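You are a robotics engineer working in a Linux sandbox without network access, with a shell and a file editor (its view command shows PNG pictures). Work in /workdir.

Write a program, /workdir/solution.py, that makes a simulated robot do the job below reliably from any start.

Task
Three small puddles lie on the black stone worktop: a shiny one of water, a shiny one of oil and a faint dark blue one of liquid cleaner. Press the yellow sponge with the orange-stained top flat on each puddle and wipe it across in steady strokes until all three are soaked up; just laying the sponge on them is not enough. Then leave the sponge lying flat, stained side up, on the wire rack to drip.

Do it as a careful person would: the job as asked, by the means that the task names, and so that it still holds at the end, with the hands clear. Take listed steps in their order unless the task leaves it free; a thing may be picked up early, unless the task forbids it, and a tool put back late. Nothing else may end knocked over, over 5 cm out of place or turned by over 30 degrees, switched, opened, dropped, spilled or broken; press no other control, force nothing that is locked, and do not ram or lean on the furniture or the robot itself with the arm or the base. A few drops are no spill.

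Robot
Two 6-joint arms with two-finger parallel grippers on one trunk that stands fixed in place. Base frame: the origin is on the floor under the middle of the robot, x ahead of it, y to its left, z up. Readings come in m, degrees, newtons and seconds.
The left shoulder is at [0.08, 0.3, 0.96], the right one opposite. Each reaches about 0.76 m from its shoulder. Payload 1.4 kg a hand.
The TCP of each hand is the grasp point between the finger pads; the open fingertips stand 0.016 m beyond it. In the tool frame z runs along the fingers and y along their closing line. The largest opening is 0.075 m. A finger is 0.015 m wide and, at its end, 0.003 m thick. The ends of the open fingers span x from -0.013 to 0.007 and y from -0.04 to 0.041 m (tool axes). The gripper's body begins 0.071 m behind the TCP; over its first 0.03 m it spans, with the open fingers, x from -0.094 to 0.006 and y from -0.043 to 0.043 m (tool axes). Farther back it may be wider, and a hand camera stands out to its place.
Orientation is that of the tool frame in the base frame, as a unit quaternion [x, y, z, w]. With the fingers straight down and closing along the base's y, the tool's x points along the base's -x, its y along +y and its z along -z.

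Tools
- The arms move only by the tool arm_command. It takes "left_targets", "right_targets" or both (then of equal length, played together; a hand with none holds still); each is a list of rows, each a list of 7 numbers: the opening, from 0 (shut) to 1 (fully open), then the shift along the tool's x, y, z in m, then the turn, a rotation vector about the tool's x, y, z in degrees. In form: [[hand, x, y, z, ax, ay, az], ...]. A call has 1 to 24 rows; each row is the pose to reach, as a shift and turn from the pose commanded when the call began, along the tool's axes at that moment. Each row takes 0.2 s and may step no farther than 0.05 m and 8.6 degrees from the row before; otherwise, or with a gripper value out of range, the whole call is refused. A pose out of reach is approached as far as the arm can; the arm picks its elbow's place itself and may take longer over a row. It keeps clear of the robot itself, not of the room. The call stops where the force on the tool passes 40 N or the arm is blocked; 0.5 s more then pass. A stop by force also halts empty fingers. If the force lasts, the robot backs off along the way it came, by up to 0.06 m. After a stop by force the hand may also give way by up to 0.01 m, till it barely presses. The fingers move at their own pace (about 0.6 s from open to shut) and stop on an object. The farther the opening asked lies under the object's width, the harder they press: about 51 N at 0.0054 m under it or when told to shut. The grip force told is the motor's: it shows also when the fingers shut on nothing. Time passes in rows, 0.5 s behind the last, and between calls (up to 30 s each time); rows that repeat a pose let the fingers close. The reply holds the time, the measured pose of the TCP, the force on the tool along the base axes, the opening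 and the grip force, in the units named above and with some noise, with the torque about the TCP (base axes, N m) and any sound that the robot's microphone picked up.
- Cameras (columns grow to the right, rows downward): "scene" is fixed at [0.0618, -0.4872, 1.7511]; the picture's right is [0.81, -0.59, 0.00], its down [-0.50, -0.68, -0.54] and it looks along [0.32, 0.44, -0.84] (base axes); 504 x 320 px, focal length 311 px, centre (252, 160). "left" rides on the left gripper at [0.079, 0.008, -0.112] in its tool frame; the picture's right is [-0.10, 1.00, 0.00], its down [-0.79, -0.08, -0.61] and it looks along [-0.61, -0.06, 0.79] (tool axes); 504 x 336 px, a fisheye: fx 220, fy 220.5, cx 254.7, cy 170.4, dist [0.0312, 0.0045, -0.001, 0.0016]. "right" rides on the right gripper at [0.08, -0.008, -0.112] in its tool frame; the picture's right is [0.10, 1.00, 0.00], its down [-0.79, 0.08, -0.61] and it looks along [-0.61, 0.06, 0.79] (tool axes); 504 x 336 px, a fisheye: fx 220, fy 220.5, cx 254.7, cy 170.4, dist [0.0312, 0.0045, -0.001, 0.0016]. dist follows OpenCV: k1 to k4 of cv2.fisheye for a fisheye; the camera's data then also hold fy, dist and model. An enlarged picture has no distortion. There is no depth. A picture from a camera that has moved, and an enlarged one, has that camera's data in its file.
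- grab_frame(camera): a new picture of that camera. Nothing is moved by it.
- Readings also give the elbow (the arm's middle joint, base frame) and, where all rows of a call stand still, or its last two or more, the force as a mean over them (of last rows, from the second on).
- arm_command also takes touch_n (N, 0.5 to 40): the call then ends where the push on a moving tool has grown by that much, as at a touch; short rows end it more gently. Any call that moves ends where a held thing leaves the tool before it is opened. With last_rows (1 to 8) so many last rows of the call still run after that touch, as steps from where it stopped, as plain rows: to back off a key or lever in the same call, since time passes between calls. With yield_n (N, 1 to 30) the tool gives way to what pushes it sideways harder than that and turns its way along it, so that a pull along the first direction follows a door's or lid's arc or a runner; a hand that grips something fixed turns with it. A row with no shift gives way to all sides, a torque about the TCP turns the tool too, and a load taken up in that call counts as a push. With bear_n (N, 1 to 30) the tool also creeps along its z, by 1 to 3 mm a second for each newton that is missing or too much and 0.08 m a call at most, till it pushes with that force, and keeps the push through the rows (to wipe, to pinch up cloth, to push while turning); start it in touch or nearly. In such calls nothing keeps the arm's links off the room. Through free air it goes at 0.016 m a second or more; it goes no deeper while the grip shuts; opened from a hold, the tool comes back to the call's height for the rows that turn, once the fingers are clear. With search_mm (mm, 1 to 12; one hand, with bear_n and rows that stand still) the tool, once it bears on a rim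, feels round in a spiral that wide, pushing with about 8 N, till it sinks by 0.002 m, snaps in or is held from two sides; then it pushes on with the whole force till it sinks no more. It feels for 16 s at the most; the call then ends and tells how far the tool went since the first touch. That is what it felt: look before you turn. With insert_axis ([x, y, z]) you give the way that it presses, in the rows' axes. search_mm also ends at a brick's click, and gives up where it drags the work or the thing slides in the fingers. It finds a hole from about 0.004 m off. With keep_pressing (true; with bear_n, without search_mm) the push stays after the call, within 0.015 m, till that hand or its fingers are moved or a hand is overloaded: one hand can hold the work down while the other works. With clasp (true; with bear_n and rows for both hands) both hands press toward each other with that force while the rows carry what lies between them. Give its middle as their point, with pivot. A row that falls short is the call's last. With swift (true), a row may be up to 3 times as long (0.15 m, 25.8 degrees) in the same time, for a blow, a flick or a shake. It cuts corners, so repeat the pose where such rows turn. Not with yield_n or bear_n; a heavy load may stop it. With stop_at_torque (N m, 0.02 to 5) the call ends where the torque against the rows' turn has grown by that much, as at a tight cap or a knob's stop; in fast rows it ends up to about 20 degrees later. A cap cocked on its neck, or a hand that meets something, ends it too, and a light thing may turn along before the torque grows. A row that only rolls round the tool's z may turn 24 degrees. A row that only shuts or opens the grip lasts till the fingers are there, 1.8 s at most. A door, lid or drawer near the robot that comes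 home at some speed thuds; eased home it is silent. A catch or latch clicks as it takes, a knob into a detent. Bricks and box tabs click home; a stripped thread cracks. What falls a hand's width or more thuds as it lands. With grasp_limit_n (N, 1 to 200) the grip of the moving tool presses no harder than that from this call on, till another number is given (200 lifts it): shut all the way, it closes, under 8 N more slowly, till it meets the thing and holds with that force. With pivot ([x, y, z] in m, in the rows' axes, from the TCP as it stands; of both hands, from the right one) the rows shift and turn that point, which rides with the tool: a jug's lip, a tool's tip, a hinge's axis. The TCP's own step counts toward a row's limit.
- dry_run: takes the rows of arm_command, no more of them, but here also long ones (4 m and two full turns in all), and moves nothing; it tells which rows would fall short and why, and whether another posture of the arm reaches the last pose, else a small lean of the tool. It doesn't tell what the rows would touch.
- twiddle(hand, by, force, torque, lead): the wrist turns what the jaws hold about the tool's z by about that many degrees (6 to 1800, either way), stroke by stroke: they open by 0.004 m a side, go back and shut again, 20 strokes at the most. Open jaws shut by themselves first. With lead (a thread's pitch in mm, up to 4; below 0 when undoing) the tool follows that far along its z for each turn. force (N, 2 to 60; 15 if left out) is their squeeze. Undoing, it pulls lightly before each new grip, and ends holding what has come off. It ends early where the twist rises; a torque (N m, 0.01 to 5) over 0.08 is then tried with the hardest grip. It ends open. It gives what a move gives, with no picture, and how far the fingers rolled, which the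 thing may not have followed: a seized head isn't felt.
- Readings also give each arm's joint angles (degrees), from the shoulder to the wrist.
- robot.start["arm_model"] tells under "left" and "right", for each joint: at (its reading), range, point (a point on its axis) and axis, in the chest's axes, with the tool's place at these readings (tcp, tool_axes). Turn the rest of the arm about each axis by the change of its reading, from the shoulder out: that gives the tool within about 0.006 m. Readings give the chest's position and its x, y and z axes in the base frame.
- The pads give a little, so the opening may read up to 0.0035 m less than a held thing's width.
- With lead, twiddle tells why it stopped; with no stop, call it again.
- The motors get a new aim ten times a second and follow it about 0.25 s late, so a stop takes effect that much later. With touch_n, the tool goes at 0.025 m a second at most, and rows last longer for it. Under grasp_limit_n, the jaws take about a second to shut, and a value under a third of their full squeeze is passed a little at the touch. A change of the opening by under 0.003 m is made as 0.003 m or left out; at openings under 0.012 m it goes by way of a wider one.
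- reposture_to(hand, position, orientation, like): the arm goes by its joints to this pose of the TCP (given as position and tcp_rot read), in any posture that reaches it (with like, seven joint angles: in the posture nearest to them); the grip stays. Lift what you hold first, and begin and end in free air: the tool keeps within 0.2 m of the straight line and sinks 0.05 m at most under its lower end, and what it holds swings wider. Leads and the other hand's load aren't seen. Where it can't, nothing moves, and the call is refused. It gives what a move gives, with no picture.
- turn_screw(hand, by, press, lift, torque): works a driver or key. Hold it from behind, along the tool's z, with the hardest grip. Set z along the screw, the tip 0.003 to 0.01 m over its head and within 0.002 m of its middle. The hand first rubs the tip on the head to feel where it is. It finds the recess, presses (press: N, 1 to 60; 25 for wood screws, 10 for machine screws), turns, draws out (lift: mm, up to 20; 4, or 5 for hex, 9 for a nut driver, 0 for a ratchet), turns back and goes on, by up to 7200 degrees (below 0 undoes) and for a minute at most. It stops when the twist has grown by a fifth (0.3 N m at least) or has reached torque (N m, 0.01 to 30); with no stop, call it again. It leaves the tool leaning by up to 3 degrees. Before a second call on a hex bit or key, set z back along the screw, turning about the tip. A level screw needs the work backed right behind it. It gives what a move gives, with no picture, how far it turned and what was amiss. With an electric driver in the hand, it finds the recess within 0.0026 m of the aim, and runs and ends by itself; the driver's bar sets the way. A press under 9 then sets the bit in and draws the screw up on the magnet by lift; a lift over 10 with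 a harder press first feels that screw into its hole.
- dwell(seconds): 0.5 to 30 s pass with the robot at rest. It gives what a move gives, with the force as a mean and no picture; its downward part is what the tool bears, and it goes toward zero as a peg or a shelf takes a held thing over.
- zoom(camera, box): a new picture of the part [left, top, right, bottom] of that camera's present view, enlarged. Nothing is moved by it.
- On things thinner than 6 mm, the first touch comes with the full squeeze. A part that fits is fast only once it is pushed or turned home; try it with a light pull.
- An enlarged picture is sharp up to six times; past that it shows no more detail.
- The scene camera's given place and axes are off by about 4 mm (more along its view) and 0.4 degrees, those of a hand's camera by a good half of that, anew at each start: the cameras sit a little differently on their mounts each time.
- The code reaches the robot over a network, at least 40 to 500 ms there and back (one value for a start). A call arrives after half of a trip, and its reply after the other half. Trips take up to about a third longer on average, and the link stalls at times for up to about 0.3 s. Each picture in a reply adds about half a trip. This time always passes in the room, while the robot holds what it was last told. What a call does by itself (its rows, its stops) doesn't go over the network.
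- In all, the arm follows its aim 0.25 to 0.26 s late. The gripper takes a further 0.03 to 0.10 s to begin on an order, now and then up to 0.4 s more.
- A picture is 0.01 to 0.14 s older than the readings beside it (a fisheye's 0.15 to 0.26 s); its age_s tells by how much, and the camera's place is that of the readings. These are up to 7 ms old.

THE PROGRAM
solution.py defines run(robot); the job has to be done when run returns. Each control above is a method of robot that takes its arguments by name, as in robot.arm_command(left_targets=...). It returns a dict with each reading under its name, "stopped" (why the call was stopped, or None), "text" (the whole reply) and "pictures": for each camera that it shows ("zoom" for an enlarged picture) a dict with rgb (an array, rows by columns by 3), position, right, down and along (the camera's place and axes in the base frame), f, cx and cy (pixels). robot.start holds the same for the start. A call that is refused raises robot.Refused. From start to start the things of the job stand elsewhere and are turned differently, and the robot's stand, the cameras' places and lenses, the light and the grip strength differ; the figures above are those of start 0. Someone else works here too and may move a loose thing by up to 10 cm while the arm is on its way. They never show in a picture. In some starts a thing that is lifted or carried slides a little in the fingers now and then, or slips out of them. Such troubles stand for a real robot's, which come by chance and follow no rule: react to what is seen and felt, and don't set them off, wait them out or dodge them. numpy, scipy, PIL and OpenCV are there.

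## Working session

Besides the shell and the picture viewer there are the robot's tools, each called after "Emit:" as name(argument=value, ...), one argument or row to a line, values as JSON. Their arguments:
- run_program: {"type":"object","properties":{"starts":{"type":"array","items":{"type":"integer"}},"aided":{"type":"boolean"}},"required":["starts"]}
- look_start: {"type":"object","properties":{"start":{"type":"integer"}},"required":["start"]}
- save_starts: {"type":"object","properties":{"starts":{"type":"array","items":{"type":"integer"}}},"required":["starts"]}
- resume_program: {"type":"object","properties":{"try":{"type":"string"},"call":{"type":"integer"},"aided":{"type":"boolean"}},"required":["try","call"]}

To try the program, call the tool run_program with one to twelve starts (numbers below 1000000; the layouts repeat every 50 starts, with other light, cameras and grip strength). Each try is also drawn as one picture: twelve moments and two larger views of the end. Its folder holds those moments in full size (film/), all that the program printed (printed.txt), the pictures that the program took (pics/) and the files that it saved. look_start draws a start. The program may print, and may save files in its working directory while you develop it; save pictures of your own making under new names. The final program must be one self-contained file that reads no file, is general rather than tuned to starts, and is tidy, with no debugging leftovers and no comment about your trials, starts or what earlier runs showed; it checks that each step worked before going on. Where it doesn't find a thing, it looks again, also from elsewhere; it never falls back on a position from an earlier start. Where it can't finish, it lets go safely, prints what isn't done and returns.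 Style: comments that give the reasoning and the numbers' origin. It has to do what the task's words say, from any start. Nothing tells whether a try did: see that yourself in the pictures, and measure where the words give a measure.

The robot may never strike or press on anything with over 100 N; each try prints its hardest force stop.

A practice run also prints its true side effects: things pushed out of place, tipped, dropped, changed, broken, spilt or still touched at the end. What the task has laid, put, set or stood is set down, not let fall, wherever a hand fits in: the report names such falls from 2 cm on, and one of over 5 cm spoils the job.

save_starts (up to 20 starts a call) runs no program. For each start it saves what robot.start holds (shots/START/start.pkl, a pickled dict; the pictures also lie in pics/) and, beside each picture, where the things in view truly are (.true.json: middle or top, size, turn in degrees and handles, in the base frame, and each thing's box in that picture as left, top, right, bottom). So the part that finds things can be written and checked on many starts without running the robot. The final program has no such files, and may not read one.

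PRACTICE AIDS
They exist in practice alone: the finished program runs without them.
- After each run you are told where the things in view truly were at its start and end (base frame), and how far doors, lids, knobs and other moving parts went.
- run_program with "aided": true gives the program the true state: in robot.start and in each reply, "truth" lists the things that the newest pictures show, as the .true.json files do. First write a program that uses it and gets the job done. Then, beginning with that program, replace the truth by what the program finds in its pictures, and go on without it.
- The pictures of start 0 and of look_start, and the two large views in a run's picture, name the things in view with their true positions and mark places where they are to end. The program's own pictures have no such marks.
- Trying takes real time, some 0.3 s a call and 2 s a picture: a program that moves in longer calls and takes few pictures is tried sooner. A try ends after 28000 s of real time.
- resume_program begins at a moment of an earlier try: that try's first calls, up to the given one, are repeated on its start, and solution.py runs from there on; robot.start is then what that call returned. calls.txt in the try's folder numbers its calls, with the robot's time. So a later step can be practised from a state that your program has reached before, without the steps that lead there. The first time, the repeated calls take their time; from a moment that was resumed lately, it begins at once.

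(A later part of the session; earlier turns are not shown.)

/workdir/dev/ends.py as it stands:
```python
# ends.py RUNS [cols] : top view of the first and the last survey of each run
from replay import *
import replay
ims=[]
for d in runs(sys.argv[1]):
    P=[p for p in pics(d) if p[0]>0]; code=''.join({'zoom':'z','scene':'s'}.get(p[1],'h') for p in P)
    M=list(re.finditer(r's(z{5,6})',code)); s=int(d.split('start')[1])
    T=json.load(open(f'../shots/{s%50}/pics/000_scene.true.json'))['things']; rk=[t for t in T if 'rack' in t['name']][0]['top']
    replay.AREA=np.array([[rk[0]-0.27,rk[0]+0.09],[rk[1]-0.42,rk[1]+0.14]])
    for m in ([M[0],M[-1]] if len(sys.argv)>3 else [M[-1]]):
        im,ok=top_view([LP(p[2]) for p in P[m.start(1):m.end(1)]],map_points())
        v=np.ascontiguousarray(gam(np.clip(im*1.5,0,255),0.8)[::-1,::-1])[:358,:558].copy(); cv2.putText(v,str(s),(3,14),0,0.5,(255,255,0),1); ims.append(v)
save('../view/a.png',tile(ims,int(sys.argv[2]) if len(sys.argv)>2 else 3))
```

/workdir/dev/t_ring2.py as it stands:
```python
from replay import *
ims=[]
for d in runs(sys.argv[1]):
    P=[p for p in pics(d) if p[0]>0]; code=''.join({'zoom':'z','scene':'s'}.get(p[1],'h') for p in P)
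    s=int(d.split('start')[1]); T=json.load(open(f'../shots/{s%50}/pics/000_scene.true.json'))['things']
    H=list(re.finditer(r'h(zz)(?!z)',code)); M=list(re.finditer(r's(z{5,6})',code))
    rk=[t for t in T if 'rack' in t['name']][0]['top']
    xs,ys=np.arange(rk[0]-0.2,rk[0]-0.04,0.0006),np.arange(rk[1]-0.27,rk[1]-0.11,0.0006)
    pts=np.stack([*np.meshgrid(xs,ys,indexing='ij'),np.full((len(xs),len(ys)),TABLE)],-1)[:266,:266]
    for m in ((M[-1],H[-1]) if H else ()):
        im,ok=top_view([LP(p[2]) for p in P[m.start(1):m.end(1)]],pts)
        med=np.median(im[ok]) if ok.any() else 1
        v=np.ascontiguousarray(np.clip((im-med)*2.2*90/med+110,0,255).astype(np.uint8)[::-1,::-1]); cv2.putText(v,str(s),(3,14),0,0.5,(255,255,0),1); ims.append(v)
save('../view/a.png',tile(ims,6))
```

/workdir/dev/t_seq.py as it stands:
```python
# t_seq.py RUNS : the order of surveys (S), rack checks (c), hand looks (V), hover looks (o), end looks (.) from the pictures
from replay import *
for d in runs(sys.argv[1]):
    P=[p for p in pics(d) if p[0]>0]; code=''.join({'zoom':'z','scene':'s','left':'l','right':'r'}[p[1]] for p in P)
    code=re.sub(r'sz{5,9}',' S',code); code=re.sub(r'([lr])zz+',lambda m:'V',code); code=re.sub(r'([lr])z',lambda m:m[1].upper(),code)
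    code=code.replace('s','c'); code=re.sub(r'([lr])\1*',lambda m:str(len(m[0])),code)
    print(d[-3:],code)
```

Emit:
run_program(
  starts=[624,625,626,627,628,629,630,631,632,633,634,635],
)

```text
start 624: the program ran to its end; ended at 463 s after 385 calls; force stops 0; side effects: none; picture: runs/063_start624/film.png
truly, at the start (base frame, m): sponge middle [0.565, -0.021, 0.917]; drying rack top [0.6, 0.16, 0.918], turned 0.0 degrees; drying rack middle [0.6, 0.16, 0.909], turned 0.0 degrees
truly, at the end (base frame, m): sponge middle [0.605, 0.157, 0.935]; drying rack top [0.6, 0.16, 0.918], turned 0.0 degrees
truly, parts that move: top left island unit drawer slides from 0 (shut) to 475 (open) mm: 0 at the start, 0 to 0 on the way, 0 at the end; second left island unit drawer slides from 0 (shut) to 475 (open) mm: 0 at the start, 0 to 0 on the way, 0 at the end; third left island unit drawer slides from 0 (shut) to 475 (open) mm: 0 at the start, 0 to 0 on the way, 0 at the end; middle island unit drawer slides from 0 (shut) to 475 (open) mm: 0 at the start, 0 to 0 on the way, 0 at the end

start 625: the program ran to its end; ended at 658 s after 407 calls; force stops 0; side effects: none; picture: runs/063_start625/film.png
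truly, at the start (base frame, m): sponge middle [0.598, -0.046, 0.917]; drying rack top [0.6, 0.16, 0.918], turned 0.0 degrees; drying rack middle [0.6, 0.16, 0.909], turned 0.0 degrees
truly, at the end (base frame, m): sponge middle [0.597, 0.15, 0.935]
truly, parts that move: top left island unit drawer slides from 0 (shut) to 475 (open) mm: 0 at the start, 0 to 0 on the way, 0 at the end; second left island unit drawer slides from 0 (shut) to 475 (open) mm: 0 at the start, 0 to 0 on the way, 0 at the end; third left island unit drawer slides from 0 (shut) to 475 (open) mm: 0 at the start, 0 to 0 on the way, 0 at the end; middle island unit drawer slides from 0 (shut) to 475 (open) mm: 0 at the start, 0 to 0 on the way, 0 at the end

start 626: the program ran to its end; ended at 519 s after 462 calls; force stops 0; side effects: none; picture: runs/063_start626/film.png
truly, at the start (base frame, m): sponge middle [0.569, -0.026, 0.917]; drying rack top [0.6, 0.16, 0.918], turned 0.0 degrees; drying rack middle [0.6, 0.16, 0.909], turned 0.0 degrees
truly, at the end (base frame, m): sponge middle [0.589, 0.15, 0.935]
truly, parts that move: top left island unit drawer slides from 0 (shut) to 475 (open) mm: 0 at the start, 0 to 0 on the way, 0 at the end; second left island unit drawer slides from 0 (shut) to 475 (open) mm: 0 at the start, 0 to 0 on the way, 0 at the end; third left island unit drawer slides from 0 (shut) to 475 (open) mm: 0 at the start, 0 to 0 on the way, 0 at the end; middle island unit drawer slides from 0 (shut) to 475 (open) mm: 0 at the start, 0 to 0 on the way, 0 at the end

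start 627: the program ran to its end; ended at 430 s after 404 calls; force stops 0; side effects: none; picture: runs/063_start627/film.png
truly, at the start (base frame, m): sponge middle [0.584, -0.033, 0.917]; drying rack top [0.6, 0.16, 0.918], turned 0.0 degrees; drying rack middle [0.6, 0.16, 0.909], turned 0.0 degrees
truly, at the end (base frame, m): sponge middle [0.603, 0.165, 0.935]; drying rack top [0.6, 0.16, 0.918], turned 0.0 degrees
truly, parts that move: top left island unit drawer slides from 0 (shut) to 475 (open) mm: 0 at the start, 0 to 0 on the way, 0 at the end; second left island unit drawer slides from 0 (shut) to 475 (open) mm: 0 at the start, 0 to 0 on the way, 0 at the end; third left island unit drawer slides from 0 (shut) to 475 (open) mm: 0 at the start, 0 to 0 on the way, 0 at the end; middle island unit drawer slides from 0 (shut) to 475 (open) mm: 0 at the start, 0 to 0 on the way, 0 at the end

start 628: the program ran to its end; ended at 625 s after 418 calls; force stops 0; side effects: none; picture: runs/063_start628/film.png
truly, at the start (base frame, m): sponge middle [0.55, -0.038, 0.917]; drying rack top [0.6, 0.16, 0.918], turned 0.0 degrees; drying rack middle [0.6, 0.16, 0.909], turned 0.0 degrees
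truly, at the end (base frame, m): sponge middle [0.575, 0.153, 0.935]; drying rack top [0.6, 0.16, 0.918], turned 0.0 degrees
truly, parts that move: top left island unit drawer slides from 0 (shut) to 475 (open) mm: 0 at the start, 0 to 0 on the way, 0 at the end; second left island unit drawer slides from 0 (shut) to 475 (open) mm: 0 at the start, 0 to 0 on the way, 0 at the end; third left island unit drawer slides from 0 (shut) to 475 (open) mm: 0 at the start, 0 to 0 on the way, 0 at the end; middle island unit drawer slides from 0 (shut) to 475 (open) mm: 0 at the start, 0 to 0 on the way, 0 at the end

start 629: the program ran to its end; ended at 717 s after 522 calls; force stops 0; side effects: none; picture: runs/063_start629/film.png
truly, at the start (base frame, m): sponge middle [0.657, -0.091, 0.917]; drying rack top [0.65, 0.11, 0.918], turned 0.0 degrees; drying rack middle [0.65, 0.11, 0.909], turned 0.0 degrees; top left island unit drawer middle [0.617, -0.09, 0.769], slid to 0.0 (shut 0.0, open 0.475)
truly, at the end (base frame, m): sponge middle [0.647, 0.119, 0.935]; drying rack top [0.649, 0.116, 0.918], turned -2.0 degrees
truly, parts that move: top left island unit drawer slides from 0 (shut) to 475 (open) mm: 0 at the start, 0 to 0 on the way, 0 at the end; second left island unit drawer slides from 0 (shut) to 475 (open) mm: 0 at the start, 0 to 0 on the way, 0 at the end; third left island unit drawer slides from 0 (shut) to 475 (open) mm: 0 at the start, 0 to 0 on the way, 0 at the end; middle island unit drawer slides from 0 (shut) to 475 (open) mm: 0 at the start, 0 to 0 on the way, 0 at the end

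start 630: the program ran to its end; ended at 548 s after 405 calls; force stops 0; side effects: none; picture: runs/063_start630/film.png
truly, at the start (base frame, m): sponge middle [0.567, -0.036, 0.917]; drying rack top [0.6, 0.16, 0.918], turned 0.0 degrees; drying rack middle [0.6, 0.16, 0.909], turned 0.0 degrees
truly, at the end (base frame, m): sponge middle [0.594, 0.158, 0.935]; drying rack top [0.6, 0.16, 0.918], turned 0.0 degrees
truly, parts that move: top left island unit drawer slides from 0 (shut) to 475 (open) mm: 0 at the start, 0 to 0 on the way, 0 at the end; second left island unit drawer slides from 0 (shut) to 475 (open) mm: 0 at the start, 0 to 0 on the way, 0 at the end; third left island unit drawer slides from 0 (shut) to 475 (open) mm: 0 at the start, 0 to 0 on the way, 0 at the end; middle island unit drawer slides from 0 (shut) to 475 (open) mm: 0 at the start, 0 to 0 on the way, 0 at the end

start 631: the program ran to its end; ended at 662 s after 431 calls; force stops 0; side effects: none; picture: runs/063_start631/film.png
truly, at the start (base frame, m): sponge middle [0.626, -0.042, 0.917]; drying rack top [0.65, 0.16, 0.918], turned 0.0 degrees; drying rack middle [0.65, 0.16, 0.909], turned 0.0 degrees; top left island unit drawer middle [0.617, -0.04, 0.769], slid to 0.0 (shut 0.0, open 0.475)
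truly, at the end (base frame, m): sponge middle [0.66, 0.16, 0.935]; drying rack top [0.65, 0.16, 0.918], turned 0.0 degrees
truly, parts that move: top left island unit drawer slides from 0 (shut) to 475 (open) mm: 0 at the start, 0 to 0 on the way, 0 at the end; second left island unit drawer slides from 0 (shut) to 475 (open) mm: 0 at the start, 0 to 0 on the way, 0 at the end; third left island unit drawer slides from 0 (shut) to 475 (open) mm: 0 at the start, 0 to 0 on the way, 0 at the end; middle island unit drawer slides from 0 (shut) to 475 (open) mm: 0 at the start, 0 to 0 on the way, 0 at the end

start 632: the program ran to its end; ended at 682 s after 404 calls; force stops 0; side effects: none; picture: runs/063_start632/film.png
truly, at the start (base frame, m): sponge middle [0.595, -0.037, 0.917]; drying rack top [0.6, 0.16, 0.918], turned 0.0 degrees; drying rack middle [0.6, 0.16, 0.909], turned 0.0 degrees
truly, at the end (base frame, m): sponge middle [0.589, 0.164, 0.935]; drying rack top [0.6, 0.16, 0.918], turned 0.0 degrees
truly, parts that move: top left island unit drawer slides from 0 (shut) to 475 (open) mm: 0 at the start, 0 to 0 on the way, 0 at the end; second left island unit drawer slides from 0 (shut) to 475 (open) mm: 0 at the start, 0 to 0 on the way, 0 at the end; third left island unit drawer slides from 0 (shut) to 475 (open) mm: 0 at the start, 0 to 0 on the way, 0 at the end; middle island unit drawer slides from 0 (shut) to 475 (open) mm: 0 at the start, 0 to 0 on the way, 0 at the end

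start 633: the program ran to its end; ended at 534 s after 436 calls; force stops 0; side effects: none; picture: runs/063_start633/film.png
truly, at the start (base frame, m): sponge middle [0.591, 0.021, 0.917]; drying rack top [0.6, 0.21, 0.918], turned 0.0 degrees; drying rack middle [0.6, 0.21, 0.909], turned 0.0 degrees; middle island unit drawer middle [0.567, -0.6, 0.768], slid to 0.0 (shut 0.0, open 0.475)
truly, at the end (base frame, m): sponge middle [0.589, 0.216, 0.935]; drying rack top [0.6, 0.21, 0.918], turned 0.0 degrees
truly, parts that move: middle island unit drawer slides from 0 (shut) to 475 (open) mm: 0 at the start, 0 to 0 on the way, 0 at the end; top left island unit drawer slides from 0 (shut) to 475 (open) mm: 0 at the start, 0 to 0 on the way, 0 at the end; second left island unit drawer slides from 0 (shut) to 475 (open) mm: 0 at the start, 0 to 0 on the way, 0 at the end; third left island unit drawer slides from 0 (shut) to 475 (open) mm: 0 at the start, 0 to 0 on the way, 0 at the end

start 634: the program ran to its end; ended at 530 s after 403 calls; force stops 0; side effects: none; picture: runs/063_start634/film.png
truly, at the start (base frame, m): sponge middle [0.598, -0.03, 0.917]; drying rack top [0.6, 0.16, 0.918], turned 0.0 degrees; drying rack middle [0.6, 0.16, 0.909], turned 0.0 degrees
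truly, at the end (base frame, m): sponge middle [0.602, 0.157, 0.935]; drying rack top [0.6, 0.16, 0.918], turned 0.0 degrees
truly, parts that move: top left island unit drawer slides from 0 (shut) to 475 (open) mm: 0 at the start, 0 to 0 on the way, 0 at the end; second left island unit drawer slides from 0 (shut) to 475 (open) mm: 0 at the start, 0 to 0 on the way, 0 at the end; third left island unit drawer slides from 0 (shut) to 475 (open) mm: 0 at the start, 0 to 0 on the way, 0 at the end; middle island unit drawer slides from 0 (shut) to 475 (open) mm: 0 at the start, 0 to 0 on the way, 0 at the end

start 635: the program ran to its end; ended at 467 s after 399 calls; force stops 0; side effects: none; picture: runs/063_start635/film.png
truly, at the start (base frame, m): sponge middle [0.588, -0.032, 0.917]; drying rack top [0.6, 0.16, 0.918], turned 0.0 degrees; drying rack middle [0.6, 0.16, 0.909], turned 0.0 degrees
truly, at the end (base frame, m): sponge middle [0.602, 0.156, 0.935]; drying rack top [0.6, 0.16, 0.918], turned 0.0 degrees
truly, parts that move: top left island unit drawer slides from 0 (shut) to 475 (open) mm: 0 at the start, 0 to 0 on the way, 0 at the end; second left island unit drawer slides from 0 (shut) to 475 (open) mm: 0 at the start, 0 to 0 on the way, 0 at the end; third left island unit drawer slides from 0 (shut) to 475 (open) mm: 0 at the start, 0 to 0 on the way, 0 at the end; middle island unit drawer slides from 0 (shut) to 475 (open) mm: 0 at the start, 0 to 0 on the way, 0 at the end
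```

```bash
cd /workdir/dev; for d in ../runs/063*; do echo $d $(wc -c < $d/printed.txt); done; python t_seq.py 063; python ends.py 063 3; cp ../view/a.png ../view/e.png; python t_ring2.py 063
```

```text
../runs/063_start624 0
../runs/063_start625 0
../runs/063_start626 0
../runs/063_start627 0
../runs/063_start628 0
../runs/063_start629 0
../runs/063_start630 0
../runs/063_start631 0
../runs/063_start632 0
../runs/063_start633 0
../runs/063_start634 0
../runs/063_start635 0
624  SV SR10c1c2c2c2c1c1c2c1c1c1c1c2c2c2c3c2c4R SV SR8R SL16L S
625  SV SR10c1c1c1c2c1c1c2c1c1c1c1c2c2c2c2c2c5R SVV SVR9R SL SL16L S
626  SVV SR SR8R SR10c1c2c2c5c3c1c2c1c1c1c1c2c2c2c5c3c4R SVV SR9R SL19L S
627  SV SR10c1c2c2c2c1c1c2c1c1c1c1c2c2c2c3c2c5R SV SR9R SL SL17L S
628  SV SR9R SR10c2c1c1c1c1c1c2c1c1c1c2c2c2c2c2c2c4R SV SR8R SL17L S
629  SV SR10c1c2c2c2c1c1c2c1c1c1c1c2c2c2c3cR SR SR9R SR11c5R SVV SVR8R SL15L S
630  SV SR SR SR10c1c1c1c2c1c1c2c1c1c1c1c2c2c2c2c2c4R SV SR9R SL16L S
631  SV SR SR10c2c1c1c2c2c2c2c1c1c1c2c2c2c2c2c2c2c4R SV SR9R SL SL18L S
632  SV SR SR10c1c2c2c2c1c1c2c1c1c1c1c2c2c2c2c2c5R SV SR9R SL18L S
633  SV SL8L SR12c1c2c2c2c2c2c2c1c1c1c1c2c2c2c2c2c5R SV SR9R SL17L S
634  SV SR10c1c2c2c2c1c1c2c1c1c1c1c2c2c2c2c2c4R SV SR9R SL18L S
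635  SV SR10c1c2c2c2c1c1c2c1c1c1c1c2c2c2c3c2c5R SVV SVR8R SL19L S
```

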